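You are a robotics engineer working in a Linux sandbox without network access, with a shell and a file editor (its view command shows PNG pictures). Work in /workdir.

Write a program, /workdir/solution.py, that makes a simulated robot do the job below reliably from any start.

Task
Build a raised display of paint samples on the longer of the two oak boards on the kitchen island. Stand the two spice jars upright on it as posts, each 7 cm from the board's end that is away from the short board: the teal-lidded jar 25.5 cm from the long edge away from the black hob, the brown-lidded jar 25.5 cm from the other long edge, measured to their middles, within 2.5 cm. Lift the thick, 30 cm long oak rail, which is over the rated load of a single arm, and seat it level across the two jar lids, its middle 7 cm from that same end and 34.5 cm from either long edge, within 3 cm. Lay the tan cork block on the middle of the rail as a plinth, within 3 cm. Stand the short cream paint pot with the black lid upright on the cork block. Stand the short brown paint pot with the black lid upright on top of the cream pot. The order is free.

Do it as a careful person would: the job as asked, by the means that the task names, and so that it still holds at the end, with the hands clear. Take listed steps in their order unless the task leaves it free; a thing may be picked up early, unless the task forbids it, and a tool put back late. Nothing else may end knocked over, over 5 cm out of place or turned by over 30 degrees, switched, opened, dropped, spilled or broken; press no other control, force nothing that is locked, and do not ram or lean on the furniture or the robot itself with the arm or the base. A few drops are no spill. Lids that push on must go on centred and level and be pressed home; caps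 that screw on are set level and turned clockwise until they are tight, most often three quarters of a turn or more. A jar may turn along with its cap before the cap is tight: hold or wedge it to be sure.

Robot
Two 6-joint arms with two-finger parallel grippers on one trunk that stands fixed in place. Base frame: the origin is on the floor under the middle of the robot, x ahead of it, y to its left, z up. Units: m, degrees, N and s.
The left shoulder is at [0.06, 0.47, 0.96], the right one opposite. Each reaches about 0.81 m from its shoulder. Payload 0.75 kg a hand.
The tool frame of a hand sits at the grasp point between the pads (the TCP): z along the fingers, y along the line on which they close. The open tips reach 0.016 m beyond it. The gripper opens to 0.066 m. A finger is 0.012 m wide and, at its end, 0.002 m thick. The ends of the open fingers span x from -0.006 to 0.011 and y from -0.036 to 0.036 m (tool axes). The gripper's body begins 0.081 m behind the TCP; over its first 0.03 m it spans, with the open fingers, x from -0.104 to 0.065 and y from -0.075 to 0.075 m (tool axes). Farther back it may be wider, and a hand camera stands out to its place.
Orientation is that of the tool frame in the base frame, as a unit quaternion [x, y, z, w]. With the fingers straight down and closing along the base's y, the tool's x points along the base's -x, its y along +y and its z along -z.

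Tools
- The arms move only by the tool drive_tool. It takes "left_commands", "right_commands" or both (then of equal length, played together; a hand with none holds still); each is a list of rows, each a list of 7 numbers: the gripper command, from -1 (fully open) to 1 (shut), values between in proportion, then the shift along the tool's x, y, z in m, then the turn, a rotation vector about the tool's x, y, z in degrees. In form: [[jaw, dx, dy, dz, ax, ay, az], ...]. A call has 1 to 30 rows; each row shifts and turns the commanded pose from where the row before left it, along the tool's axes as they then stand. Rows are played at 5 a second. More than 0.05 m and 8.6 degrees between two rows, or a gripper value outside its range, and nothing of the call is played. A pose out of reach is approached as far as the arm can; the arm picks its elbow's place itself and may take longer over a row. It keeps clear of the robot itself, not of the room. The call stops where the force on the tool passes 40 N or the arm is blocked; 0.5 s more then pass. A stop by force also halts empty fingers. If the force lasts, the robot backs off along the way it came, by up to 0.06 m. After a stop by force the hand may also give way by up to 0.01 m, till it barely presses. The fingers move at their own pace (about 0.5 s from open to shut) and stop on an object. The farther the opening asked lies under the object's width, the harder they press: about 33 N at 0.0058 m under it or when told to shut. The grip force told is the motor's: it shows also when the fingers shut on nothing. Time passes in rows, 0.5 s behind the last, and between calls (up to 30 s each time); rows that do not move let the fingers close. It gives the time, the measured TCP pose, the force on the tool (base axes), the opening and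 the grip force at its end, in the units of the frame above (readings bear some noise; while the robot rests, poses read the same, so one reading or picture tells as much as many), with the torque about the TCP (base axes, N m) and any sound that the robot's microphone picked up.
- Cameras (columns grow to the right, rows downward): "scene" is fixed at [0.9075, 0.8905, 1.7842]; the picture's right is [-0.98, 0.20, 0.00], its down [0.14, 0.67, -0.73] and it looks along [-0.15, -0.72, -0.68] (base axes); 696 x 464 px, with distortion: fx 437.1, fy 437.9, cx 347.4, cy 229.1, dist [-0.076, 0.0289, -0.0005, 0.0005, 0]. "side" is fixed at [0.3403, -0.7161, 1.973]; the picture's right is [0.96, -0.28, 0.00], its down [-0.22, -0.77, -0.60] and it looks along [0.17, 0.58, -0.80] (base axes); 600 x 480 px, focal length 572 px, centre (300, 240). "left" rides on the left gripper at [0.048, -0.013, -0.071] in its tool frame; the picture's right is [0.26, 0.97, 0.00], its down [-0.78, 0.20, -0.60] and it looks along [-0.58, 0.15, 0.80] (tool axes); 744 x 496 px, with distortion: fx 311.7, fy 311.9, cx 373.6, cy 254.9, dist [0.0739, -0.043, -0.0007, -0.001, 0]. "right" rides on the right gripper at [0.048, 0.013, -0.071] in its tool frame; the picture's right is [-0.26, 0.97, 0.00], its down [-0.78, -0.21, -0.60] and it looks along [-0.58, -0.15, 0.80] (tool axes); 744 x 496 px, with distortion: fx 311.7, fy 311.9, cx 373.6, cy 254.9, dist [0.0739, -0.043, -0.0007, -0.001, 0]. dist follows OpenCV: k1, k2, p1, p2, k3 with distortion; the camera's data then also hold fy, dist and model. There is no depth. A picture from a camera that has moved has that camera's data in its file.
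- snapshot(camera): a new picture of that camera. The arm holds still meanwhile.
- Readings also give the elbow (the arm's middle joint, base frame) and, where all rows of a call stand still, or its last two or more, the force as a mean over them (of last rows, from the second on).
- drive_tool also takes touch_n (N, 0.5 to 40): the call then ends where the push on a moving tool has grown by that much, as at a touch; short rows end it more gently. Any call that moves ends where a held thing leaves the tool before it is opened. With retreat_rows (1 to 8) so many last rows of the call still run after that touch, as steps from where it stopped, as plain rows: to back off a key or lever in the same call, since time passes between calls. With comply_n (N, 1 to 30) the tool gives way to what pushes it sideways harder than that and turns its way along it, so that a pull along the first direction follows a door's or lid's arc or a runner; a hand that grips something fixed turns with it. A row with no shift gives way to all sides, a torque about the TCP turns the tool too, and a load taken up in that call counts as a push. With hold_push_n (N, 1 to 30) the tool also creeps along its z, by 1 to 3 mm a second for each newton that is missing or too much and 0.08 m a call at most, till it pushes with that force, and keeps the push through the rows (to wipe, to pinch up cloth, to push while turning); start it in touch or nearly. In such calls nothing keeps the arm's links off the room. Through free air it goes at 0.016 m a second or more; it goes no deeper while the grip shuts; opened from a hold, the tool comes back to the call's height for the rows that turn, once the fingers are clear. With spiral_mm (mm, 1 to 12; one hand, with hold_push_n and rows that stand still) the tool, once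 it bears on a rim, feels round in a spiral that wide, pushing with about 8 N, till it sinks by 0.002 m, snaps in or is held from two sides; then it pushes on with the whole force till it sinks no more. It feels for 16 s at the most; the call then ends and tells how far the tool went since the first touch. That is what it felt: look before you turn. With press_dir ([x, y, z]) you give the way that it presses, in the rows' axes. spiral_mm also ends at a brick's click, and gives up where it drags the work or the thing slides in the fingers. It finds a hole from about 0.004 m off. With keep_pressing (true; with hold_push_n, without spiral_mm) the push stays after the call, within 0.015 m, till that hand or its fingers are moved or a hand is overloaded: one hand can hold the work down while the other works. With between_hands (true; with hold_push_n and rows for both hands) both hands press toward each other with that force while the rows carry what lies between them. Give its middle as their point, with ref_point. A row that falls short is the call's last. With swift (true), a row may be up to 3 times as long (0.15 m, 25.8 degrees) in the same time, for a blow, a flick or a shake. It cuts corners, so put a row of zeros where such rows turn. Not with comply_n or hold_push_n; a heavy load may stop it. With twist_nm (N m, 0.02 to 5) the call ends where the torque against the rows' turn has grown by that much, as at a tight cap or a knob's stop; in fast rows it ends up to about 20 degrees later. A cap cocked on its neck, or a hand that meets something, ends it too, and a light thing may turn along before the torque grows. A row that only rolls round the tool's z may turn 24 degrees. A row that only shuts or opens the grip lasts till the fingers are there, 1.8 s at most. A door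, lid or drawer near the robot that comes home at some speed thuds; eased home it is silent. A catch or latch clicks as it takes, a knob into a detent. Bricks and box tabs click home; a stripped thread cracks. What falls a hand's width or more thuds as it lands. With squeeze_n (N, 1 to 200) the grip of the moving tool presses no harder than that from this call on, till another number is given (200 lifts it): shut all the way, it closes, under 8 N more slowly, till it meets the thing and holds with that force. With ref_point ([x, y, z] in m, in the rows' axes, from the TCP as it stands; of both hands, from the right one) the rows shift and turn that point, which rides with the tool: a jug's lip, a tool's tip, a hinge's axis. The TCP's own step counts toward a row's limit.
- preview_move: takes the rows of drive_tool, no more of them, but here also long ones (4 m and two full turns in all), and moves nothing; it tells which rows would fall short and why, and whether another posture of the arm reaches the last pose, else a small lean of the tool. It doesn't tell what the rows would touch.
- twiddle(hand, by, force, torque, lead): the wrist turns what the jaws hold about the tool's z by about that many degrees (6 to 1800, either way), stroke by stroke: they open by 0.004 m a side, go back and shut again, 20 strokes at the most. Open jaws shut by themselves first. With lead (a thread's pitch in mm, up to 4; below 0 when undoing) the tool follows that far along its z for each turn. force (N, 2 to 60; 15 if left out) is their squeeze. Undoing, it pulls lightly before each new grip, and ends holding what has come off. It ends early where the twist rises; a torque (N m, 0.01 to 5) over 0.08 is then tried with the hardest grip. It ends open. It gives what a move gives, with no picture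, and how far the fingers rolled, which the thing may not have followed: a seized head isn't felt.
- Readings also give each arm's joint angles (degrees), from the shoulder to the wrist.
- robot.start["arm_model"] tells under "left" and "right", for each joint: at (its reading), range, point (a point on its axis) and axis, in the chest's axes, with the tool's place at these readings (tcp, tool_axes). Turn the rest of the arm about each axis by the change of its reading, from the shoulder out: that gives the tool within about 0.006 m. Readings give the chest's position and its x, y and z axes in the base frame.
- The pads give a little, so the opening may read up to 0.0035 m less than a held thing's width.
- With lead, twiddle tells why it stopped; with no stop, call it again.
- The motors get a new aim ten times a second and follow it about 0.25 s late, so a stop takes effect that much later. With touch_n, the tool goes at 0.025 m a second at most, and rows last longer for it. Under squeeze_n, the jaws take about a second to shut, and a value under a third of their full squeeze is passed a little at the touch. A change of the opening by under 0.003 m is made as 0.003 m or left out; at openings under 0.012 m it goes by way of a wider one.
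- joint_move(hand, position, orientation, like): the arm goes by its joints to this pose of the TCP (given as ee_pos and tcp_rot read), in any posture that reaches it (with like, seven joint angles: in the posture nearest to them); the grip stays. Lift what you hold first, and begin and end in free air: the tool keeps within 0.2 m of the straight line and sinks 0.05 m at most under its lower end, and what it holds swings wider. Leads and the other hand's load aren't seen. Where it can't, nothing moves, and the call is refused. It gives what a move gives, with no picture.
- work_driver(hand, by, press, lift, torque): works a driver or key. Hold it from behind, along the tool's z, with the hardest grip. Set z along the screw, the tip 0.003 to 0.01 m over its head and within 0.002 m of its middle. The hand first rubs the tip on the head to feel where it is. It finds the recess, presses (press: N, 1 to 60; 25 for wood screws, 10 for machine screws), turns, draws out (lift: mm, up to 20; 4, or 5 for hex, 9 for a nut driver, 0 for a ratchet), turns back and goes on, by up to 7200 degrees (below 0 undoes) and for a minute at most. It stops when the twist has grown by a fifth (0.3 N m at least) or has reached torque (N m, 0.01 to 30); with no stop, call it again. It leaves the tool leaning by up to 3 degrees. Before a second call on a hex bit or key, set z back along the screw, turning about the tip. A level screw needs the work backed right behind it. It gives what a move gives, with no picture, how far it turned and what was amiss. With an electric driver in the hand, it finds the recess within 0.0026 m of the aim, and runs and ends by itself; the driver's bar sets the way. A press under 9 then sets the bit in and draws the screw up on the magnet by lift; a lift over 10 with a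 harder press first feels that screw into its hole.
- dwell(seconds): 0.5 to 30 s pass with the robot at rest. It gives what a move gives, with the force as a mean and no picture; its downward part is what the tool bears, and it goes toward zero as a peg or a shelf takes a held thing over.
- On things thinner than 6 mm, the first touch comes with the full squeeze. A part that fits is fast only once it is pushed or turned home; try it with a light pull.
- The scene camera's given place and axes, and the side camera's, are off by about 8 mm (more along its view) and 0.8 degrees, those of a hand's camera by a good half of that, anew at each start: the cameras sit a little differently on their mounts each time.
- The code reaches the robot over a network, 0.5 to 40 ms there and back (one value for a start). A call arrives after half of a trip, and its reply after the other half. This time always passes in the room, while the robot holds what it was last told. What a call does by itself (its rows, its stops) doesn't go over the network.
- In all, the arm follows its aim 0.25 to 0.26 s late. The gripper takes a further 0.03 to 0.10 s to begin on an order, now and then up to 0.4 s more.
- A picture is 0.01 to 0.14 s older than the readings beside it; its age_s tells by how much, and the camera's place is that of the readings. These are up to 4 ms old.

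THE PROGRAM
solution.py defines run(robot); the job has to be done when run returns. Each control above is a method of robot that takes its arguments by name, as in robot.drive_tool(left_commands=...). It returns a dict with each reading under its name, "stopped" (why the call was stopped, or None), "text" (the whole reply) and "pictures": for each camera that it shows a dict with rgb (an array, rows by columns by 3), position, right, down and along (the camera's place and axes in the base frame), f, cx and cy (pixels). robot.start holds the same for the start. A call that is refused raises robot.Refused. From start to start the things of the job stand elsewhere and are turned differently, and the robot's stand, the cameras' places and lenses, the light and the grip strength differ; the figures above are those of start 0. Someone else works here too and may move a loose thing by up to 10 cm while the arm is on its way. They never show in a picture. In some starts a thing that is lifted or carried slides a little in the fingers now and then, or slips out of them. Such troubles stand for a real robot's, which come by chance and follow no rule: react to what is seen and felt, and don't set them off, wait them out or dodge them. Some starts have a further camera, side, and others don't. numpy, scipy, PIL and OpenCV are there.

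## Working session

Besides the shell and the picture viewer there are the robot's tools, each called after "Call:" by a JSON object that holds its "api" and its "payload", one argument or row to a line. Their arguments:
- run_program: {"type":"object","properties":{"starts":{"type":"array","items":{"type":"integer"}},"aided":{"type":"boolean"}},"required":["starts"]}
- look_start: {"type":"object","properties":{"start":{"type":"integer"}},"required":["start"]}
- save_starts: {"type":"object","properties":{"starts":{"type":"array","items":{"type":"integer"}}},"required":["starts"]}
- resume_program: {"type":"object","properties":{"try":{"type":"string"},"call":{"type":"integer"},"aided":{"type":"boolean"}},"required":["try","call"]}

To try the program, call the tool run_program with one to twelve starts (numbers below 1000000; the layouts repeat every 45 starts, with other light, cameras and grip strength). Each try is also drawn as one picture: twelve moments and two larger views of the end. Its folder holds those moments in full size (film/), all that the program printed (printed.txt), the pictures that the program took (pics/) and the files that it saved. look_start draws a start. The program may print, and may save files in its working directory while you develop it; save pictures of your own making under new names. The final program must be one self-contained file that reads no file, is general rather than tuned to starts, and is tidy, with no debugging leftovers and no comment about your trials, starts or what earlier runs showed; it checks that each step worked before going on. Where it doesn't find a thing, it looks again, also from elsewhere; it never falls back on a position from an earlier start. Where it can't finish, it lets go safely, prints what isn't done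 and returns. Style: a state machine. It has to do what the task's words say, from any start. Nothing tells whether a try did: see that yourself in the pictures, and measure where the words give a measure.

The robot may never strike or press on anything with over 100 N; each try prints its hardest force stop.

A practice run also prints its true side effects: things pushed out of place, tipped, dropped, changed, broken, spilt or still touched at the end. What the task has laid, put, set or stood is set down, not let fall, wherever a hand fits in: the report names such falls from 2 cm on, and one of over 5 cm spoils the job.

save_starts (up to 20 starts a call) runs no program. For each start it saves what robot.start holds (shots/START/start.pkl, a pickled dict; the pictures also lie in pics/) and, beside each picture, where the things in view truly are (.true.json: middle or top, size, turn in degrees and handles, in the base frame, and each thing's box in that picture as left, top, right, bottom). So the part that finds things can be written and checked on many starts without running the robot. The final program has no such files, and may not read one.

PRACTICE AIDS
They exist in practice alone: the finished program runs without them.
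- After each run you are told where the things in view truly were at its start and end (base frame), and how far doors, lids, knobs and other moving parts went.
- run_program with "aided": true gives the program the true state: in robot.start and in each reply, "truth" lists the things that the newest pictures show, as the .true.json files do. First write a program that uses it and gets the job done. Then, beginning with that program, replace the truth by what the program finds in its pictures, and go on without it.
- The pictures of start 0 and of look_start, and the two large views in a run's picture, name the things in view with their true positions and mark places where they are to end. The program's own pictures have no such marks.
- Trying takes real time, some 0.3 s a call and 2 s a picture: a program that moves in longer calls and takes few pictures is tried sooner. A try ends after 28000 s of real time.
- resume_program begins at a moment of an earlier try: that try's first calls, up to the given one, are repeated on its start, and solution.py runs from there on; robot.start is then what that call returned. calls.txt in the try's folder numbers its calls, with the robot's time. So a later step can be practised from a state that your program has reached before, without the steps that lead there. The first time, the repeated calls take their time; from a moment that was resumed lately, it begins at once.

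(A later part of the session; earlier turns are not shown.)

```bash
cd /workdir; cat src/0_*.py src/1_arm.py
```

```text
"""Builds a raised display of paint samples on the long oak board.

The arms read their own poses some millimetres and degrees wrong, so the program first calibrates
both of them on their own pictures of the room. From then on it works in the board's frame: the
origin lies on the board's top in the middle of its near end, x runs along the board, y to the left
and z up. Things are measured by fitting their outlines to the pictures of the hand cameras.
A state machine (Job) picks the next step from what it sees, and checks each step before the next.

Poses are 4 x 4 matrices, lengths are in metres, and angles are in radians unless they are named.
"""
import copy
import heapq
import itertools
from contextlib import contextmanager
from dataclasses import dataclass

import cv2
import numpy as np
from numpy.linalg import inv, norm
from scipy import ndimage
from scipy.spatial.transform import Rotation

DEG = np.pi / 180
UP = np.array([0.0, 0.0, 1.0])


class Trouble(Exception):
    """A step did not go as planned."""


def first(pair):
    return pair[0]


# ------------------------------------------------------------------------------------------ poses

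def shift(x=0.0, y=0.0, z=0.0):
    pose = np.eye(4)
    pose[:3, 3] = x, y, z
    return pose


def turn(axis, angle):
    i, j = {"x": (1, 2), "y": (2, 0), "z": (0, 1)}[axis]
    pose = np.eye(4)
    pose[i, i] = pose[j, j] = np.cos(angle)
    pose[j, i] = np.sin(angle)
    pose[i, j] = -pose[j, i]
    return pose


def twist(vector):
    """The pose for a shift and a rotation vector."""
    pose = shift(*vector[:3])
    pose[:3, :3] = cv2.Rodrigues(np.array(vector[3:], float))[0]
    return pose


def step_between(a, b):
    """The shift and the rotation vector that lead from a to b, in the axes of a."""
    change = inv(a) @ b
    return np.r_[change[:3, 3], Rotation.from_matrix(change[:3, :3]).as_rotvec()]


def blend(a, b, share):
    return a @ twist(step_between(a, b) * share)


def spun(pose, angle):
    """The pose turned about the vertical through its origin."""
    return shift(*pose[:3, 3]) @ turn("z", angle) @ shift(*-pose[:3, 3]) @ pose


def place(pose, points):
    return np.asarray(points) @ pose[:3, :3].T + pose[:3, 3]


def unit(vectors):
    return vectors / np.maximum(norm(vectors, axis=-1, keepdims=True), 1e-12)


def bearing(vector):
    return np.arctan2(vector[1], vector[0])


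def wrapped(angle, period=2 * np.pi):
    return (angle + period / 2) % period - period / 2


FLANGE = turn("y", 90 * DEG)


def attitude(yaw, pitch, roll=0.0):
    """The tool's turn when its fingers point along yaw and dip by pitch."""
    return turn("z", yaw) @ turn("y", pitch) @ turn("x", roll) @ FLANGE


# ------------------------------------------------------------------------------------------- arms

UPPER_ARM = np.array([0.05955, 0.0, 0.3])
FOREARM = 0.3
HAND = 0.1997
OPENING = 0.066
OPEN, SHUT = -1.0, 1.0
FRICTION = np.array([0.16, 0.87, 0.36, 0.13, 0.17, 0.2]) * DEG    # how far a moving joint trails
DRAG = np.array([0.0, 0.09, 0.05, 0.02, 0.02, 0.0]) * DEG         # and how much more for 1 N of load
GIVE = np.array([0.0, 0.21, 0.25, 0.7, 1.5, 0.0]) * DEG           # how far it yields to 1 N m
OWN_WEIGHT = np.array([0.0, 10.5, 5.0, 2.0, 0.7, 0.0])            # as N at the tool, joint by joint


class Arm:
    """One arm: its calibrated kinematics, its last reading and what it was last told."""

    def __init__(self, name, start):
        model = start["arm_model"][name]
        self.name = name
        self.side = 1.0 if name == "left" else -1.0
        self.limits = np.delete(np.array(model["range"]), 2, axis=0) * DEG
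        self.told_base = shift(*np.round(np.add(start["chest position"], model["point"][1]), 3))
        self.q = self.gap = self.base = self.offsets = self.mount = None
        self.read(start)
        self.told_mount = inv(self.told_tool(self.q)) @ camera_pose(start["pictures"][name])
        self.forget_calibration()
        self.command = self.q
        self.command_known = False
        self.lead = np.zeros(6)
        self.trim = np.zeros(6)
        self.jaw = OPEN
        self.load = 0.0

    def forget_calibration(self):
        self.base, self.offsets, self.mount = self.told_base, np.zeros(6), self.told_mount

    def frames(self, q):
        """Shoulder, elbow, wrist and tool, in the frame of the arm's base."""
        shoulder = turn("z", -self.side * q[0]) @ turn("y", q[1])
        elbow = shoulder @ shift(*UPPER_ARM) @ turn("y", q[2] - 90 * DEG)
        wrist = elbow @ shift(FOREARM) @ turn("x", -self.side * q[3]) @ turn("y", q[4])
        return shoulder, elbow, wrist, wrist @ shift(HAND) @ turn("x", -self.side * q[5]) @ FLANGE

    def angles(self, tool):
        """The joint angles for a tool pose in the frame of the arm's base."""
        wrist = place(tool, [0, 0, -HAND])
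        upper, crank = norm(UPPER_ARM), np.arctan2(UPPER_ARM[0], UPPER_ARM[2])
        cosine = (wrist @ wrist - upper ** 2 - FOREARM ** 2) / (2 * upper * FOREARM)
        bend = np.arccos(np.clip(cosine, -1, 1))
        lean = (np.arctan2(norm(wrist[:2]), wrist[2])
                - np.arctan2(FOREARM * np.sin(bend), upper + FOREARM * np.cos(bend)))
        rest = (turn("z", bearing(wrist)) @ turn("y", lean + bend - 90 * DEG)).T @ tool @ FLANGE.T
        return np.array([-self.side * bearing(wrist), lean - crank, bend + crank,
                         -self.side * np.arctan2(rest[1, 0], -rest[2, 0]),
                         np.arccos(np.clip(rest[0, 0], -1, 1)),
                         -self.side * np.arctan2(rest[0, 1], rest[0, 2])])

    def told_tool(self, q):
        """The tool's pose as the robot tells it at these readings."""
        return self.told_base @ self.frames(q)[3]

    def tool(self, q=None):
        """The tool's true pose at these readings, or at the last ones."""
        return self.base @ self.frames((self.q if q is None else q) + self.offsets)[3]

    def solve(self, pose):
        """The readings at which the tool truly has this pose."""
        return self.angles(inv(self.base) @ pose) - self.offsets

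    def margin(self, q):
        """How far the joints are from their ends, a straight elbow and a straight wrist."""
        return min(np.min(q - self.limits[:, 0]), np.min(self.limits[:, 1] - q),
                   q[2] - 20 * DEG, q[4] - 8 * DEG)

    def levers(self, q):
        """The tool's shift per turn of each joint (3 x 6)."""
        here = self.tool(q)[:3, 3]
        return np.array([(self.tool(q + dq)[:3, 3] - here) / 1e-4 for dq in np.eye(6) * 1e-4]).T

    def read(self, reply):
        pose = shift(*reply[self.name + "_ee_pos"])
        pose[:3, :3] = Rotation.from_quat(reply[self.name + "_tcp_rot"]).as_matrix()
        self.q = self.angles(inv(self.told_base) @ pose)
        self.gap = reply[self.name + "_finger_gap"]

    def aim(self, q, motion):
        """The command that brings the soft joints to q, against weight and friction."""
        self.lead = np.clip(self.lead + motion / (0.15 * DEG), -1, 1)
        sag = -GIVE * (OWN_WEIGHT + self.load) * self.levers(q)[2]
        command = q - sag + (FRICTION + DRAG * self.load) * self.lead + self.trim
        return np.clip(command, self.limits[:, 0] + DEG, self.limits[:, 1] - DEG)

    def at_ease(self):
        """The command at which the arm stays where it is, without pushing any way."""
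        self.lead, self.trim = np.zeros(6), np.zeros(6)
        return self.aim(self.q, 0.0)

    def nudge(self, miss):
        """The command that shifts the resting tool by a few millimetres."""
        shares = np.array([1.0, 0.7, 1.0, 1.0, 1.4, 0.0])
        levers = self.levers(self.q) * shares
        dq = shares * (levers.T @ np.linalg.solve(levers @ levers.T + 0.002 * np.eye(3), miss))
        dq = np.clip(0.85 * dq, -1.5 * DEG, 1.5 * DEG)
        lead = np.clip(self.lead + np.clip(dq / (0.15 * DEG), -1, 1), -1, 1)
        command = self.command + dq + (FRICTION + DRAG * self.load) * (lead - self.lead)
        self.lead, self.trim = lead, self.trim + 0.5 * dq
        return command

    def row_to(self, command):
        step = step_between(self.told_tool(self.command), self.told_tool(command))
        self.command = command
        return [self.jaw, *step[:3].tolist(), *(step[3:] / DEG).tolist()]


def camera_pose(picture):
    pose = shift(*picture["position"])
    axes = np.array([picture["right"], picture["down"], picture["along"]]).T
    pose[:3, :3] = Rotation.from_matrix(axes).as_matrix()
    return pose


FAST, STEADY, SLOW = 0.028, 0.014, 0.005    # metres a row


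class Body:
    """Moves one arm or both together, and keeps their readings up to date."""

    def __init__(self, robot):
        self.robot = robot
        self.left, self.right = self.arms = [Arm(name, robot.start) for name in ("left", "right")]

    def call(self, control, **arguments):
        try:
            reply = getattr(self.robot, control)(**arguments)
        except self.robot.Refused as refusal:
            reply = {"stopped": f"{control} was refused: {refusal}"}
        for arm in self.arms:
            if arm.name + "_ee_pos" in reply:
                arm.read(reply)
        if reply["stopped"]:
            for arm in self.arms:
                if arm.name + "_commands" in arguments:
                    arm.command_known = False
            raise Trouble(reply["stopped"])
        return reply

    def take_command(self, arm):
        """Tells the arm to stay where it is, so that it is known where its next rows begin."""
        arm.command = arm.at_ease()
        pose = arm.told_tool(arm.command)
        self.call("joint_move", hand=arm.name, position=pose[:3, 3].tolist(),
                  orientation=Rotation.from_matrix(pose[:3, :3]).as_quat().tolist(),
                  like=np.insert(arm.command / DEG, 2, 0.0).tolist())
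        arm.command_known = True

    def play(self, commands, **options):
        """Sends equally long lists of joint commands, one list for each arm."""
        rows = {arm.name + "_commands": [arm.row_to(command) for command in series]
                for arm, series in commands.items()}
        for begin in range(0, max(map(len, rows.values())), 30):
            self.call("drive_tool", **{key: series[begin:begin + 30]
                                       for key, series in rows.items()}, **options)

    def prepare(self, arms):
        for arm in arms:
            if not arm.command_known:
                self.take_command(arm)

    def follow(self, paths, speed, load=None):
        """Runs in step along equally long joint paths, easing in and out, and takes on a load."""
        self.prepare(paths)
        lengths = [1e-9]
        for arm, path in paths.items():
            tools = [arm.tool(q) for q in path]
            steps = np.array([step_between(a, b) for a, b in zip(tools, tools[1:])])
            lengths += [norm(steps[:, :3], axis=1), 0.27 * norm(steps[:, 3:], axis=1),
                        0.2 * np.abs(np.diff(path, axis=0)).max(axis=1)]
        marks = np.r_[0, np.cumsum(np.max(np.broadcast_arrays(*lengths), axis=0))]
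        count = int(marks[-1] / speed) + 4
        paces = np.minimum(np.minimum(np.arange(1, count + 1) / 2, np.arange(count, 0, -1) / 4), 1)
        shares = np.r_[0, np.cumsum(paces)] / paces.sum()
        commands = {arm: [] for arm in paths}
        for arm, path in paths.items():
            qs = np.array([np.interp(shares * marks[-1], marks, joint) for joint in path.T]).T
            loads = np.linspace(arm.load, arm.load if load is None else load, count)
            if marks[-1] > 0.1:
                arm.trim = np.zeros(6)
            for last, q, arm.load in zip(qs, qs[1:], loads):
                commands[arm].append(arm.aim(q, q - last))
        self.play(commands)

    def swing(self, goals, speed):
        """Moves each arm straight to its joint angles."""
        self.follow({arm: np.linspace(arm.q, q, 12) for arm, q in goals.items()}, speed)

    def glide(self, targets, speed, load=None):
        """Moves each arm's tool on a straight line to its target pose."""
        paths = {}
        for arm, pose in targets.items():
            paths[arm] = np.array([arm.solve(blend(arm.tool(), pose, share))
                                   for share in np.linspace(0, 1, 16)])
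            if min(map(arm.margin, paths[arm])) < min(0.0, arm.margin(arm.q) - DEG):
                raise Trouble(f"the {arm.name} arm cannot reach")
        self.follow(paths, speed, load)

    def settle(self, targets, tolerance=0.0015, attempts=8):
        """Nudges the tools to their targets' positions; gives the largest miss that is left."""
        self.prepare(targets)
        for attempt in range(attempts + 1):
            misses = {arm: (pose - arm.tool())[:3, 3] for arm, pose in targets.items()}
            sizes = {arm: norm(miss * [1, 1, 0.5]) for arm, miss in misses.items()}
            if max(sizes.values()) < tolerance or attempt == attempts:
                break
            self.play({arm: [arm.nudge(misses[arm])] for arm in targets if sizes[arm] >= tolerance})
        return max(sizes.values())

    def relax(self, arms):
        """Takes the pressure off what the tools bear on."""
        self.prepare(arms)
        self.play({arm: [arm.at_ease()] for arm in arms})

    def grip(self, arms, jaw, **options):
        self.prepare(arms)
        for arm in arms:
            arm.jaw = jaw
        self.play({arm: [arm.command] * 5 for arm in arms}, **options)

    def rest(self):
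        self.call("dwell", seconds=0.5)

cat: 'src/0_*.py': No such file or directory
```

```bash
cd /workdir; cat src/2_view.py
```

```text
# --------------------------------------------------------------------------------------- pictures

# Sections through a finger, from its tip back: z, least x, greatest x, thickness.
FINGER = np.array([[0.016, -0.003, 0.009, 0.002], [-0.045, -0.024, 0.028, 0.022],
                   [-0.07, -0.032, 0.034, 0.032]])


class View:
    """A picture of a hand camera, freed of distortion, with the readings at which it was taken."""

    def __init__(self, arm, picture):
        self.arm = arm
        self.gap = arm.gap
        self.q = arm.angles(inv(arm.told_base) @ camera_pose(picture) @ inv(arm.told_mount))
        self.focal = np.array([picture["f"], picture.get("fy", picture["f"])])
        self.centre = np.array([picture["cx"], picture["cy"]])
        lens = np.array([[self.focal[0], 0, self.centre[0]], [0, self.focal[1], self.centre[1]],
                         [0, 0, 1]])
        rgb = np.ascontiguousarray(picture["rgb"], np.uint8)
        maps = cv2.initUndistortRectifyMap(lens, np.array(picture.get("dist", [0.0] * 5), float),
                                           None, lens, rgb.shape[1::-1], cv2.CV_32FC1)
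        self.rgb = cv2.remap(rgb, *maps, cv2.INTER_CUBIC)
        self.frame = cv2.remap(np.ones(rgb.shape[:2], np.uint8), *maps, cv2.INTER_NEAREST)
        self.wood = np.full(3, 200.0)
        self.pose = self.free = None
        self.locate()

    def locate(self):
        """Takes the camera's pose from the arm's calibration, and masks the fingers out."""
        self.pose = self.arm.tool(self.q) @ self.arm.mount
        free = self.frame.copy()
        for side in (-1, 1):
            corners = np.array([[x, side * (self.gap / 2 + y), z] for z, low, high, thick in FINGER
                                for x in (low, high) for y in (0, thick)])
            points = np.linspace(corners[:, None], corners[None], 12).reshape(-1, 3)
            pixels, depths = self.project(place(self.arm.tool(self.q), points))
            hull = cv2.convexHull(pixels[depths > 0.004].astype(np.int32))
            cv2.fillConvexPoly(free, hull, 0)
        self.free = cv2.erode(free, np.ones((11, 11), np.uint8), borderValue=0)

    def project(self, points):
        local = place(inv(self.pose), points)
        depths = local[..., 2]
        pixels = local[..., :2] / np.maximum(depths, 1e-3)[..., None] * self.focal + self.centre
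        return np.where(depths[..., None] > 1e-3, pixels, -100.0), depths

    def rays(self, pixels):
        """Unit rays in the camera's own frame."""
        return unit(np.c_[(pixels - self.centre) / self.focal, np.ones(len(pixels))])

    def is_free(self, pixels):
        return pick(self.free, pixels, cv2.INTER_NEAREST) > 0

    def colours(self, pixels):
        """Colours as multiples of the board's, which takes out brightness and colour cast."""
        return (pick(self.rgb, pixels, cv2.INTER_LINEAR) / self.wood).astype(np.float32)


def pick(image, pixels, interpolation):
    """The image's values at an array of pixels of any shape; zero outside it."""
    flat = np.clip(pixels.reshape(-1, 2), -100, 10000).astype(np.float32)
    padded = np.pad(flat, ((0, 1024 - len(flat) % 1024), (0, 0))).reshape(-1, 1024, 2)
    values = cv2.remap(image, padded, None, interpolation).reshape(-1, *image.shape[2:])
    return values[:len(flat)].reshape(pixels.shape[:-1] + image.shape[2:])


# ------------------------------------------------------------------------------------ calibration

def match_features(views):
    """Pairs of rays that meet the same spot of the room: two view numbers and two rays each."""
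    sift = cv2.SIFT_create(1400, contrastThreshold=0.01, enable_precise_upscale=True)
    features = []
    for view in views:
        points, codes = sift.detectAndCompute(view.rgb[..., 1:].mean(axis=2).astype(np.uint8),
                                              cv2.erode(view.free, np.ones((15, 15), np.uint8)))
        if codes is None or len(codes) < 20:
            raise Trouble(f"the {view.arm.name} camera shows nothing")
        features.append((view.rays(np.array([point.pt for point in points])),
                         np.sqrt(codes / np.maximum(codes.sum(axis=1, keepdims=True), 1))))
    pairs, rays = [np.zeros((0, 2), int)], [np.zeros((0, 2, 3))]
    for i, j in itertools.combinations(range(len(views)), 2):
        (rays_i, codes_i), (rays_j, codes_j) = features[i], features[j]
        normals = unit(np.cross(rays_i @ views[i].pose[:3, :3].T,
                                (views[j].pose - views[i].pose)[:3, 3]))
        possible = np.abs(np.float32(normals @ views[j].pose[:3, :3]) @ np.float32(rays_j.T)) < 0.3
        likeness = codes_i @ codes_j.T * possible
        mine, theirs = np.arange(len(rays_i)), likeness.argmax(axis=1)
        mutual, best = likeness.argmax(axis=0)[theirs] == mine, likeness[mine, theirs]
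        likeness[mine, theirs] = 0
        good = mutual & (1 - best < 0.6 * (1 - likeness.max(axis=1)))
        if good.sum() < 12:
            continue
        a, b = rays_i[good], rays_j[theirs[good]]
        _, agree = cv2.findEssentialMat(a[:, :2] / a[:, 2:], b[:, :2] / b[:, 2:], np.eye(3),
                                        cv2.USAC_MAGSAC, 0.999, 0.006)
        if agree is not None and agree.sum() >= 12:
            rays.append(np.stack([a, b], axis=1)[agree.ravel() > 0])
            pairs.append(np.tile([i, j], (len(rays[-1]), 1)))
    return np.concatenate(pairs), np.concatenate(rays)


class Calibration:
    """Fits both arms' joint offsets, bases and camera mounts so that their pictures agree."""

    SPREAD = np.tile(np.r_[np.array([0.01, 1.5, 2, 3, 3, 3]) * DEG,
                           0.006, 0.006, 0.002, 0.4 * DEG, 0.4 * DEG, 1.5 * DEG,
                           0.005, 0.005, 0.008, 0.5 * DEG, 0.5 * DEG, 0.3 * DEG], 2)

    def __init__(self, arms, views):
        self.arms, self.views = arms, views
        self.pairs, self.rays = match_features(views)
        self.on_board = np.zeros(len(self.pairs), bool)
        self.board_height = 0.0

    def world_rays(self, guess):
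        """Sets the arms to a guess, given in units of SPREAD; gives the rays' origins and ways."""
        for arm, part in zip(self.arms, (guess * self.SPREAD).reshape(2, 3, 6)):
            arm.offsets = part[0]
            arm.base = shift(z=-self.board_height) @ arm.told_base @ twist(part[1])
            arm.mount = arm.told_mount @ twist(part[2])
        poses = np.array([view.arm.tool(view.q) @ view.arm.mount for view in self.views])
        return (poses[:, :3, 3][self.pairs],
                np.einsum("nkij,nkj->nki", poses[:, :3, :3][self.pairs], self.rays))

    def misfit(self, guess):
        """By what angle paired rays miss each other, and miss a common spot of the board's top."""
        origins, ways = self.world_rays(guess)
        normals = np.cross((origins[:, 1] - origins[:, 0])[:, None], ways)
        skew = (normals[:, 0] * ways[:, 1]).sum(axis=1) / np.sqrt((normals ** 2).sum(axis=(1, 2)))
        origins, ways, normals = (part[self.on_board] for part in (origins, ways, normals))
        spots = origins[:, 0] - ways[:, 0] * origins[:, 0, 2:] / ways[:, 0, 2:]
        slip = np.cross(unit(spots - origins[:, 1]), ways[:, 1])
        return np.r_[skew, 0.7 * (slip * unit(normals[:, 1])).sum(axis=1)]

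    def improve(self, guess, scales):
        for scale in scales:
            misfit = self.misfit(guess)
            slopes = np.array([(self.misfit(guess + step) - misfit) / 1e-3
                               for step in 1e-3 * np.eye(len(guess))])
            weighted = slopes / (scale + misfit ** 2 / scale) ** 2
            guess = guess - np.linalg.solve(weighted @ slopes.T + np.eye(len(guess)),
                                            weighted @ misfit + guess)
        return guess

    def find_board_top(self, guess):
        """Marks the ray pairs that meet on the largest level surface within the arms' reach."""
        origins, ways = self.world_rays(guess)
        across = np.cross(ways[:, 0], ways[:, 1])
        ranges = ((np.cross(origins[:, 1] - origins[:, 0], ways[:, 1]) * across).sum(axis=1)
                  / np.maximum((across ** 2).sum(axis=1), 1e-9))
        spots = origins[:, 0] + ways[:, 0] * ranges[:, None]
        near = ((norm(across, axis=1) > 0.15) & (ranges > 0.1) & (ranges < 0.6)
                & (ways[:, :, 2].max(axis=1) < -0.4))
        if near.sum() < 100:
            raise Trouble("the pictures show too little of the board")
        ground = np.c_[spots[:, :2], np.ones(len(spots))]
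        triples = np.random.default_rng(0).choice(np.flatnonzero(near), (500, 3))
        planes = (np.linalg.pinv(ground[triples]) @ spots[triples][..., 2:])[..., 0]
        votes = (np.abs(planes @ ground[near].T - spots[near, 2]) < 0.002).sum(axis=1)
        plane = planes[np.argmax(votes * (norm(planes[:, :2], axis=1) < 3 * DEG))]
        self.on_board = near & (np.abs(ground @ plane - spots[:, 2]) < 0.004)
        self.board_height += np.median(spots[self.on_board, 2])

    def run(self):
        """Calibrates the arms, with z = 0 on the board's top."""
        if len(self.pairs) < 500:
            raise Trouble("the pictures have too little in common")
        guess = self.improve(np.zeros(len(self.SPREAD)), np.geomspace(0.08, 0.002, 12))
        for _ in range(2):
            self.find_board_top(guess)
            guess = self.improve(guess, [0.003, 0.002, 0.002])
        if np.median(np.abs(self.misfit(guess))) > 0.002 or self.on_board.sum() < 100:
            raise Trouble("the pictures do not agree")
        for view in self.views:
            view.locate()
```

```bash
cd /workdir; cat src/3_things.py
```

```text
# ------------------------------------------------------------------------------------------ board

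BOARD_WIDTH = 0.69


def level_grid(xs, ys, z=0.0):
    return np.stack(np.broadcast_arrays(xs[:, None], ys[None], z), axis=-1)


def find_board(views):
    """The board's frame, from the corner between its near end and its edge at the hob."""
    step = 0.002
    xs, ys = np.arange(0.15, 0.9, step), np.arange(-0.65, 0.65, step)
    grid, layers = level_grid(xs, ys), []
    for view in views:
        pixels, _ = view.project(grid)
        seen = view.is_free(pixels) & (unit(view.pose[:3, 3] - grid)[..., 2] > 0.45)
        layers.append(np.ma.array(pick(view.rgb[..., 1], pixels, cv2.INTER_LINEAR), mask=~seen))
    photo = np.ma.median(np.ma.stack(layers), axis=0).astype(np.float32).filled(np.nan)
    best, middle = (0.0, None), np.array([xs.mean(), ys.mean(), 0.0])
    for yaw in np.arange(-6, 6.01, 0.15) * DEG:
        turned = place(shift(*middle) @ turn("z", yaw), grid - middle)
        cells = np.float32((turned - grid[0, 0])[..., 1::-1] / step)
        image = cv2.remap(photo, cells, None, cv2.INTER_LINEAR, borderValue=np.nan)
        end, edge = (ndimage.uniform_filter1d(np.nan_to_num(np.gradient(image, axis=axis)), length,
                                              1 - axis, mode="constant", origin=-(length // 2))
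                     for axis, length in ((0, 251), (1, 151)))
        corners = np.maximum(end, 0) * np.maximum(edge, 0)
        if corners.max() > best[0]:
            corner = turned[np.unravel_index(corners.argmax(), corners.shape)]
            best = corners.max(), shift(*corner) @ turn("z", yaw) @ shift(y=BOARD_WIDTH / 2)
    if best[0] < 150:
        raise Trouble("the board's corner was not found")
    return best[1]


def measure_wood(view, things, fallback):
    """The colour of the bare board in this view, mostly from near the camera and out of glare."""
    spots = level_grid(np.arange(0.01, 0.45, 0.015), np.arange(-0.33, 0.335, 0.015)).reshape(-1, 3)
    spots = spots[in_sight(view, spots, things)]
    if len(spots) < 30:
        return fallback
    colours = pick(view.rgb, view.project(spots)[0], cv2.INTER_LINEAR)
    flaws = norm(spots - view.pose[:3, 3], axis=1) + 0.1 * (colours > 250).sum(axis=1)
    return np.maximum(np.percentile(colours[np.argsort(flaws)[:150]], 60, axis=0), 40.0)


# ----------------------------------------------------------------------------------------- things

# Ranges of brightness, redness and yellowness, as logarithms against the board's colour.
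COLOURS = {
    "any": [((-9, 9), (-9, 9), (-9, 9))],
    "teal": [((-1.8, 0.3), (-2.5, -0.28), (-0.45, 0.05))],
    "black": [((-2.5, -1.1), (-0.2, 0.3), (-0.3, 0.6)), ((-1.2, -0.3), (-0.2, 0.02), (-0.3, 0.0))],
    "brown": [((-2.0, -0.18), (0.05, 0.45), (-0.1, 1.0))],
    "umber": [((-1.35, -0.45), (0.13, 0.42), (0.22, 1.0)), ((-1.8, -1.3), (0.2, 0.45), (0.3, 1.0))],
    "cream": [((-0.7, 0.4), (-0.16, 0.08), (-0.2, 0.1)), ((-0.3, 0.1), (0.0, 0.16), (-0.15, 0.1))],
    "white": [((-0.7, 0.3), (-0.2, -0.05), (-0.25, -0.05))],
    "tan": [((-0.7, 0.15), (0.0, 0.2), (0.12, 0.4)), ((-1.3, -0.3), (0.08, 0.34), (0.25, 0.85))],
    "card": [((-0.9, -0.15), (0.02, 0.2), (0.05, 0.45))],
    "oak": [((-0.45, 0.35), (-0.13, 0.1), (-0.12, 0.22)), ((-1.0, -0.3), (0.0, 0.23), (0.05, 0.42))],
}
COLOUR_AXES = np.array([[1 / 3, 1, 0], [1 / 3, -1, 1], [1 / 3, 0, -1]], np.float32)
COLOUR_BLUR = np.array([0.15, 0.04, 0.05], np.float32)


def likeness(colours, name):
    """How well colours answer to a name, from 0 to 1."""
    tones = np.log(colours + 0.1) @ COLOUR_AXES
    misses = [(tones - np.clip(tones, *np.float32(box).T)) / COLOUR_BLUR for box in COLOURS[name]]
    return np.exp(-np.min([(miss ** 2).sum(axis=-1) for miss in misses], axis=0))


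class Part:
    """A box or a cylinder of one colour, with samples along its edges and on its faces."""

    def __init__(self, colour, bottom, top, diameter=0.0, size=(0.0, 0.0), bevel=0.0, rims=(-1, 1)):
        self.colour, self.bottom, self.top, self.bevel = colour, bottom, top, bevel
        self.radius, self.half = diameter / 2, np.array(size) / 2
        if diameter:
            angles = np.arange(32) * np.pi / 16
            corners = self.radius * np.c_[np.cos(angles), np.sin(angles), 0 * angles]
        else:
            corners = np.array([[1, 1, 0], [-1, 1, 0], [-1, -1, 0], [1, -1, 0]]) * [*self.half, 0]
        sides = np.roll(corners, -1, axis=0) - corners
        outward = unit(np.cross(sides, UP))
        self.planes = np.r_[np.c_[outward, -(outward * corners).sum(axis=1)],
                            [[0, 0, 1, -top], [0, 0, -1, bottom]]]
        spacing = np.clip(norm(sides, axis=1).sum() / 80, 0.004, 0.008)
        edges, faces = [], []
        for corner, side, out, before in zip(corners, sides, outward, np.roll(outward, 1, axis=0)):
            foot, head = corner + bottom * UP, corner + top * UP
            lines = [(head if rim > 0 else foot, side, rim * UP) for rim in rims]
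            for start, way, other in lines + [(foot, head - foot, before)]:
                count = max(1, round(norm(way) / spacing))
                edges += [(start + way * (k + 0.5) / count, unit(way), out, other)
                          for k in range(count)]
            for share in [0.5] if diameter else np.linspace(0.1, 0.9, 8):
                spot = corner + share * side
                faces += [(spot + (bottom + top) / 2 * UP, out),
                          (0.6 * spot + bottom * UP, -UP), (0.6 * spot + top * UP, UP)]
        self.edges, self.faces = np.array(edges), np.array(faces)

    def distances(self, points):
        beyond = np.abs(points[..., :2]) - self.half
        around = (norm(np.maximum(beyond, 0), axis=-1) + np.minimum(beyond.max(axis=-1), 0)
                  - self.radius)
        above = np.maximum(points[..., 2] - self.top, self.bottom - points[..., 2])
        return np.where(np.minimum(around, above) > 0, np.hypot(around, above),
                        np.maximum(around, above))

    def hides(self, eye, points):
        near, far = (ends @ self.planes[:, :3].T + self.planes[:, 3] + 0.0008
                     for ends in (eye, points))
        crossing = near / np.where(near == far, 1e-9, near - far)
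        return (np.where(near >= far, crossing, 0).max(axis=1)
                < np.where(near < far, crossing, 1).min(axis=1))


class Thing:
    """A thing on the board, framed at the middle of its foot. Its first part tells it best."""

    def __init__(self, name, *parts, weight=0.0, least_match=0.45):
        self.name, self.parts, self.weight, self.least_match = name, parts, weight, least_match
        self.rim = np.concatenate([part.edges[:, 0] for part in parts])
        self.length, self.width, self.height = self.rim.max(axis=0) * [2, 2, 1]
        self.extent = norm(self.rim - self.height / 2 * UP, axis=1).max()
        self.is_round = parts[0].radius > 0
        self.pose = None

    @property
    def foot(self):
        return self.pose[:3, 3]

    @property
    def middle(self):
        return place(self.pose, self.height / 2 * UP)

    @property
    def head(self):
        return place(self.pose, self.height * UP)

    @property
    def is_upright(self):
        return self.pose[2, 2] > np.cos(6 * DEG)

    def tipped(self, spot, yaw, tilt):
        """The thing's pose when it rests on a spot with its top tipped towards yaw."""
        pose = turn("z", yaw) @ turn("y", tilt) @ shift(z=-self.height / 2)
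        return shift(*spot) @ shift(z=-place(pose, self.rim)[:, 2].min()) @ pose

    def distances(self, points):
        local = place(inv(self.pose), points)
        return np.min([part.distances(local) for part in self.parts], axis=0)

    def hides(self, eye, points):
        hidden = norm(np.cross(unit(points - eye), self.middle - eye), axis=1) < self.extent
        if hidden.any():
            eye, points = (place(inv(self.pose), ends) for ends in (eye, points[hidden]))
            hidden[hidden] = np.any([part.hides(eye, points) for part in self.parts], axis=0)
        return hidden


def make_jar(name, colour):
    return Thing(name, Part(colour, 0.085, 0.103, 0.0378),
                 Part("any", 0.0015, 0.072, 0.043, rims=[-1]), weight=1.0)


def make_pot(name, colour):
    return Thing(name, Part("black", 0.036, 0.048, 0.0405), Part(colour, 0.0008, 0.036, 0.04),
                 weight=0.6)


def in_sight(view, points, things):
    """Which points lie open to a view, and near enough to be made out."""
    seen = view.is_free(view.project(points)[0]) & (norm(points - view.pose[:3, 3], axis=1) < 0.46)
    for thing in things:
        if thing.pose is not None and seen.any():
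            seen[seen] = ~thing.hides(view.pose[:3, 3], points[seen])
    return seen


def outline(thing, part, view, things):
    """The points on a part's edges that show in a view, their outward normals and their weights."""
    points = place(thing.pose, part.edges[:, 0])
    runs, one, other = (part.edges[:, k] @ thing.pose[:3, :3].T for k in (1, 2, 3))
    sight = unit(view.pose[:3, 3] - points)
    facing = np.array([(one * sight).sum(axis=1), (other * sight).sum(axis=1)])
    crease = (facing.min(axis=0) > 0.15) & ((one * other).sum(axis=1) < 0.5)
    shown = (crease & (part.bevel == 0)) | (facing[0] * facing[1] < 0)
    shown[shown] = in_sight(view, points[shown], things)
    runs, corner, outward = runs[shown], (one + other)[shown], unit(np.cross(runs, sight))[shown]
    outward *= np.where((outward * corner).sum(axis=1) < 0, -1, 1)[:, None]
    points = points[shown] + part.bevel * (outward - corner)
    pixels = view.project(points)[0]
    normals = unit(view.project(points + 1e-4 * runs)[0] - pixels)[:, ::-1] * [1, -1]
    sense = ((view.project(points + 1e-4 * outward)[0] - pixels) * normals).sum(axis=1)
    broadside = 1 - (runs * sight[shown]).sum(axis=1) ** 2
    return points, normals * np.where(sense < 0, -1, 1)[:, None], broadside


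def face_colours(thing, part, view, things):
    points, normals = place(thing.pose, part.faces[:, 0]), part.faces[:, 1] @ thing.pose[:3, :3].T
    facing = (normals * unit(view.pose[:3, 3] - points)).sum(axis=1)
    points = points[facing > np.where(normals[:, 2] > 0.7, 0.6, 0.3)]    # tops gleam from aslant
    return view.colours(view.project(points[in_sight(view, points, things)])[0])


def edge_strengths(view, pixels, normals, reach, colour):
    """How much of an edge with this colour inside there is at each pixel along the normals."""
    lines = pixels[:, None] + normals[:, None] * np.arange(-reach, reach + 1)[:, None]
    across = normals[:, None, ::-1] * [1.5, -1.5]
    colours = sum(view.colours(lines + k * across) for k in (-1, 0, 1)) / 3
    slopes = ndimage.gaussian_filter1d(colours, 1.0, axis=1, order=1)
    slopes = norm(slopes @ (COLOUR_AXES * [1, 2, 2]), axis=-1)
    peaks = (slopes / (ndimage.maximum_filter1d(slopes, 5, axis=1) + 1e-6)) ** 3
    inside = np.roll(ndimage.maximum_filter1d(likeness(colours, colour), 3, axis=1), 3, axis=1)
    strengths = peaks * slopes ** 2 / (slopes ** 2 + 0.015 ** 2) * (0.25 + 0.75 * inside)
    return np.where(view.is_free(lines), strengths, 0.15)


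def fit(thing, views, things, motions):
    """Moves a thing, by any mix of the given motions, till its outline lies on the views' edges."""
    rng = np.random.default_rng(1)
    span = (norm(motions[:, :3], axis=1) + 0.4 * max(thing.length, thing.height)
            * norm(motions[:, 3:], axis=1)).max()
    scale, coarseness = 1.0, 2 / min(3000 ** (1 / len(motions)), 16)
    while scale * span > 0.0008:
        trials = rng.uniform(-scale, scale, (min(3000, 20 ** len(motions)), len(motions)))
        trials[0] = 0
        middle, scores = thing.middle, -1e-3 * norm(trials, axis=1)
        for view, part in itertools.product(views, thing.parts):
            points, normals, weights = outline(thing, part, view, things)
            if not len(points):
                continue
            pixels, depths = view.project(points)
            moved = points + 1e-3 * (motions[:, None, :3]
                                     + np.cross(motions[:, None, 3:], points - middle))
            offsets = trials @ ((view.project(moved)[0] - pixels) * normals).sum(axis=-1) * 1e3
            reach = int(min(np.abs(offsets).max(), 80)) + 6
            strengths = edge_strengths(view, pixels, normals, reach, part.colour)
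            width = int(coarseness * scale * span * view.focal[0] / depths.mean()) | 1
            strengths = ndimage.uniform_filter1d(ndimage.maximum_filter1d(strengths, width), width)
            rows = np.broadcast_to(np.arange(len(points), dtype=np.float32), offsets.shape)
            found = cv2.remap(np.float32(strengths), np.float32(offsets + reach), rows.copy(),
                              cv2.INTER_LINEAR)
            scores += found @ weights / max(depths.mean(), 0.15)
        best = trials[scores.argmax()] @ motions
        thing.pose = shift(*middle) @ twist(best) @ shift(*-middle) @ thing.pose
        scale *= min(0.6, 2.5 * coarseness)


def judge(thing, views, things):
    """How many of a thing's edge points lie open to the views, and how well it matches (0 to 1)."""
    count, strength, weight, colours = 0, 0.0, 1e-9, []
    for part in thing.parts:
        matches = [0.85] * 6
        for view in views:
            points, normals, weights = outline(thing, part, view, things)
            if len(points):
                pixels, depths = view.project(points)
                reach = int(7.5 + 0.001 * view.focal[0] / depths.mean())
                found = edge_strengths(view, pixels, normals, reach, part.colour)
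                strength += found[:, 6:-6].max(axis=1) @ weights
                count, weight = count + len(points), weight + weights.sum()
                matches.extend(likeness(face_colours(thing, part, view, things), part.colour))
        colours.append(np.mean(matches))
    return count, strength / weight * min(colours)


def on_level(thing, distance, angle):
    """The motions of a thing that rests on something level."""
    turns = not (thing.is_round and abs(thing.pose[2, 2]) > 0.9)
    return np.diag([distance, distance, 0, 0, 0, angle])[[0, 1, 5] if turns else [0, 1]]


SEEN = 25    # the edge points that it takes to tell whether a thing is there


class Scene:
    """Where the things are. A thing whose place is not known has no pose."""

    def __init__(self):
        self.drum = Thing("cable drum", Part("white", 0.008, 0.105, 0.16),
                          Part("card", 0.0, 0.008, 0.196), Part("any", 0.105, 0.11, 0.196),
                          least_match=0.25)
        self.rail = Thing("rail", Part("oak", 0.0, 0.04, size=(0.3, 0.09), bevel=0.003), weight=9.0)
        self.teal_jar = make_jar("teal-lidded jar", "teal")
        self.brown_jar = make_jar("brown-lidded jar", "brown")
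        self.cork = Thing("cork block",
                          Part("tan", 0.012, 0.028, size=(0.098, 0.056), bevel=0.004, rims=[1]),
                          Part("any", 0.0, 0.012, size=(0.1, 0.058)), weight=0.4)
        self.cream_pot = make_pot("cream pot", "cream")
        self.brown_pot = make_pot("brown pot", "umber")
        self.things = [self.drum, self.rail, self.teal_jar, self.brown_jar, self.cork,
                       self.cream_pot, self.brown_pot]
        self.last_seen = {}

    def known(self, but=None):
        return [thing for thing in self.things if thing.pose is not None and thing is not but]

    def missing(self):
        return [thing for thing in self.things if thing.pose is None]

    def obstacles(self, but=None):
        """The known things, and the missing ones where they were last seen."""
        return self.known(but) + [last for thing, last in self.last_seen.items() if thing.pose is None]

    def lose(self, thing):
        if thing.pose is not None:
            self.last_seen[thing], thing.pose = copy.copy(thing), None

    @contextmanager
    def imagined(self):
        """Whatever is done to the things' poses in this context is undone after it."""
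        poses = [thing.pose for thing in self.things]
        yield
        for thing, pose in zip(self.things, poses):
            thing.pose = pose

    def ground(self, spots, but=None):
        """The height of the highest level top under each of these spots."""
        heights = np.zeros(spots.shape[:-1])
        for thing in self.known(but):
            top = thing.head[2]
            over = thing.distances(spots * [1, 1, 0] + top * UP) < 0.002
            heights = np.where(over & (top < spots[..., 2] + 0.01) & (top > heights), top, heights)
        return heights

    def clearance(self, thing):
        """How far a thing is above what is under it."""
        rim = place(thing.pose, thing.rim)
        return (rim[:, 2] - self.ground(rim, thing)).min()

    def colour_spots(self, thing, height, views):
        """The spots over which a thing's first part is likeliest to be, at this height."""
        step, spots = 0.005, []
        board = level_grid(np.arange(0, 0.55, step), np.arange(-0.35, 0.351, step))
        for ground in (0 * board[..., 0], self.ground(board + UP)):
            grid = board + (ground[..., None] + height) * UP
            points, votes, voters = grid.reshape(-1, 3), 0.0, 0.5
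            for view in views:
                seen = in_sight(view, points, self.things)
                colours = view.colours(view.project(points)[0])
                votes, voters = votes + seen * likeness(colours, thing.parts[0].colour), voters + seen
            shares = (votes / voters).reshape(ground.shape)
            blobs = (ndimage.gaussian_filter(shares, 0.25 * thing.width / step)
                     - 0.6 * ndimage.gaussian_filter(shares, 0.8 * thing.width / step))
            peaks = (blobs == ndimage.maximum_filter(blobs, 5)) & (blobs > 0.05)
            spots += [(blob, *spot) for blob, spot in zip(blobs[peaks], grid[peaks] - height * UP)]
        return list(dict.fromkeys(tuple(spot) for _, *spot in sorted(spots, reverse=True)))[:4]

    def guesses(self, thing, views, toppled):
        """Poses near which a thing may be."""
        if thing in self.last_seen and self.last_seen[thing].is_upright and not toppled:
            yield self.last_seen[thing].pose
        if thing is self.drum:
            for x, y in itertools.product((0.18, 0.3), (0.0, -0.12, 0.12)):
                yield shift(x, y)
        elif thing is self.rail:
            for x, y in itertools.product((0.0, -0.05, 0.05, -0.1, -0.15), (0.0, -0.06, 0.06)):
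                if self.drum.pose is not None:
                    yield shift(*self.drum.head) @ shift(x, y) @ turn("z", 90 * DEG)
        elif not toppled:
            for spot in self.colour_spots(thing, thing.height - 0.003, views):
                for yaw in [0] if thing.is_round else range(0, 180, 30):
                    yield thing.tipped(spot, yaw * DEG, 0.0)
        else:
            lid = (thing.parts[0].top + thing.parts[0].bottom - thing.height) / 2
            for spot in self.colour_spots(thing, thing.width / 2, views):
                yield thing.tipped(spot, 0.0, np.pi)
                for yaw in range(0, 360, 30):
                    yield thing.tipped(spot, yaw * DEG, np.pi / 2) @ shift(z=-lid)

    def best_match(self, thing, views, guesses, least):
        """The pose near any of the guesses that matches best, or None if none passes least."""
        best = least, None
        for thing.pose in guesses:
            fit(thing, views, self.things, on_level(thing, max(0.015, 0.4 * thing.width), 18 * DEG))
            points, match = judge(thing, views, self.things)
            rim = place(thing.pose, thing.rim)
            apart = all(other.distances(rim).min() > -0.004 for other in self.known(thing))
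            if apart and points > 2 * SEEN and match > best[0]:
                best = match, thing.pose
                if match > min(0.85, 2 * thing.least_match):
                    break
        return best[1]

    def search(self, thing, views, toppled=False):
        """Looks for a thing all over the board; gives whether it was found."""
        guesses = list(self.guesses(thing, views, toppled))
        thing.pose = self.best_match(thing, views, guesses, thing.least_match)
        return thing.pose is not None

    def refit(self, thing, views, distance):
        """Fits a thing on its level, though the cameras' heights are a little off; gives the match."""
        before, best = thing.pose, (-1.0, thing.pose)
        slack = [[0, 0, 0.003, 0, 0, 0]] + (thing is self.rail) * [[0, 0, 0, *(DEG * before[:3, 1])]]
        motions = np.r_[on_level(thing, distance, distance / thing.length), slack]
        for share in (0.4, 1.0, 0.5, 0.25):
            thing.pose = best[1]
            fit(thing, views, self.things, share * motions)
            best = max(best, (judge(thing, views, self.things)[1], thing.pose), key=first)
        match, pose = best
        thing.pose = shift(*(pose - before)[:2, 3]) @ spun(before, bearing(pose @ inv(before)[:, 0]))
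        return match

    def confirm(self, thing, views):
        """Measures a thing anew. It is lost if it does not match its place, or another one better.

        Gives whether the views show enough of its place to tell.
        """
        if judge(thing, views, self.things)[0] < SEEN:
            return False
        before, sight = thing.pose, bearing(thing.middle - views[0].pose[:3, 3])
        match = self.refit(thing, views, 0.012)
        around = [shift(reach * np.cos(way), reach * np.sin(way)) @ before
                  for reach in (0.03, 0.055, 0.08) for way in sight + np.arange(8) * np.pi / 4]
        with self.imagined():
            rival = self.best_match(thing, views, around, match + 0.14) if match < 0.75 else None
        if match < thing.least_match or rival is not None:
            thing.pose = before
            self.lose(thing)
        return True

    def slid_poses(self, thing, views):
        """(match, pose) pairs for the ways in which a held thing may have slid or swung."""
        held, (x, y, z, pads) = thing.pose, views[0].arm.tool(views[0].q)[:3].T
        if thing is self.rail:
            yield self.refit(thing, views, 0.015), thing.pose
            return
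        motions = np.block([[0.012 * x, 0 * y], [0.003 * y, 0 * y], [0.012 * z, 0 * y],
                            [0 * y, 20 * DEG * y]])
        for drop in np.arange(0, place(held, thing.rim)[:, 2].max() - pads[2] + 0.008, 0.012):
            for swings in {False, thing.is_round}:
                thing.pose = shift(z=-drop) @ held
                fit(thing, views, self.things, motions[:3 + swings])
                points, match = judge(thing, views, self.things)
                if points > SEEN and self.clearance(thing) > -0.005:
                    yield match - 0.06 * swings, thing.pose

    def refit_held(self, thing, views):
        """Measures a held thing anew; gives whether it has moved in the fingers by much."""
        held = thing.pose
        nearby = max(self.refit(thing, views, 0.004) + 0.1, thing.least_match), thing.pose
        thing.pose = held
        thing.pose = max([nearby, *self.slid_poses(thing, views)], key=first)[1]
        change = step_between(held, thing.pose)
        return norm(change[:3]) > 0.005 or norm(change[3:]) > 6 * DEG

    def notice_gone(self, views, but):
        """Loses the small things of which these views show no trace in their places."""
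        for thing in self.known(but):
            if thing not in (self.drum, self.rail):
                points, match = judge(thing, views, self.things)
                if points > 2 * SEEN and match < 0.1:
                    self.lose(thing)
```

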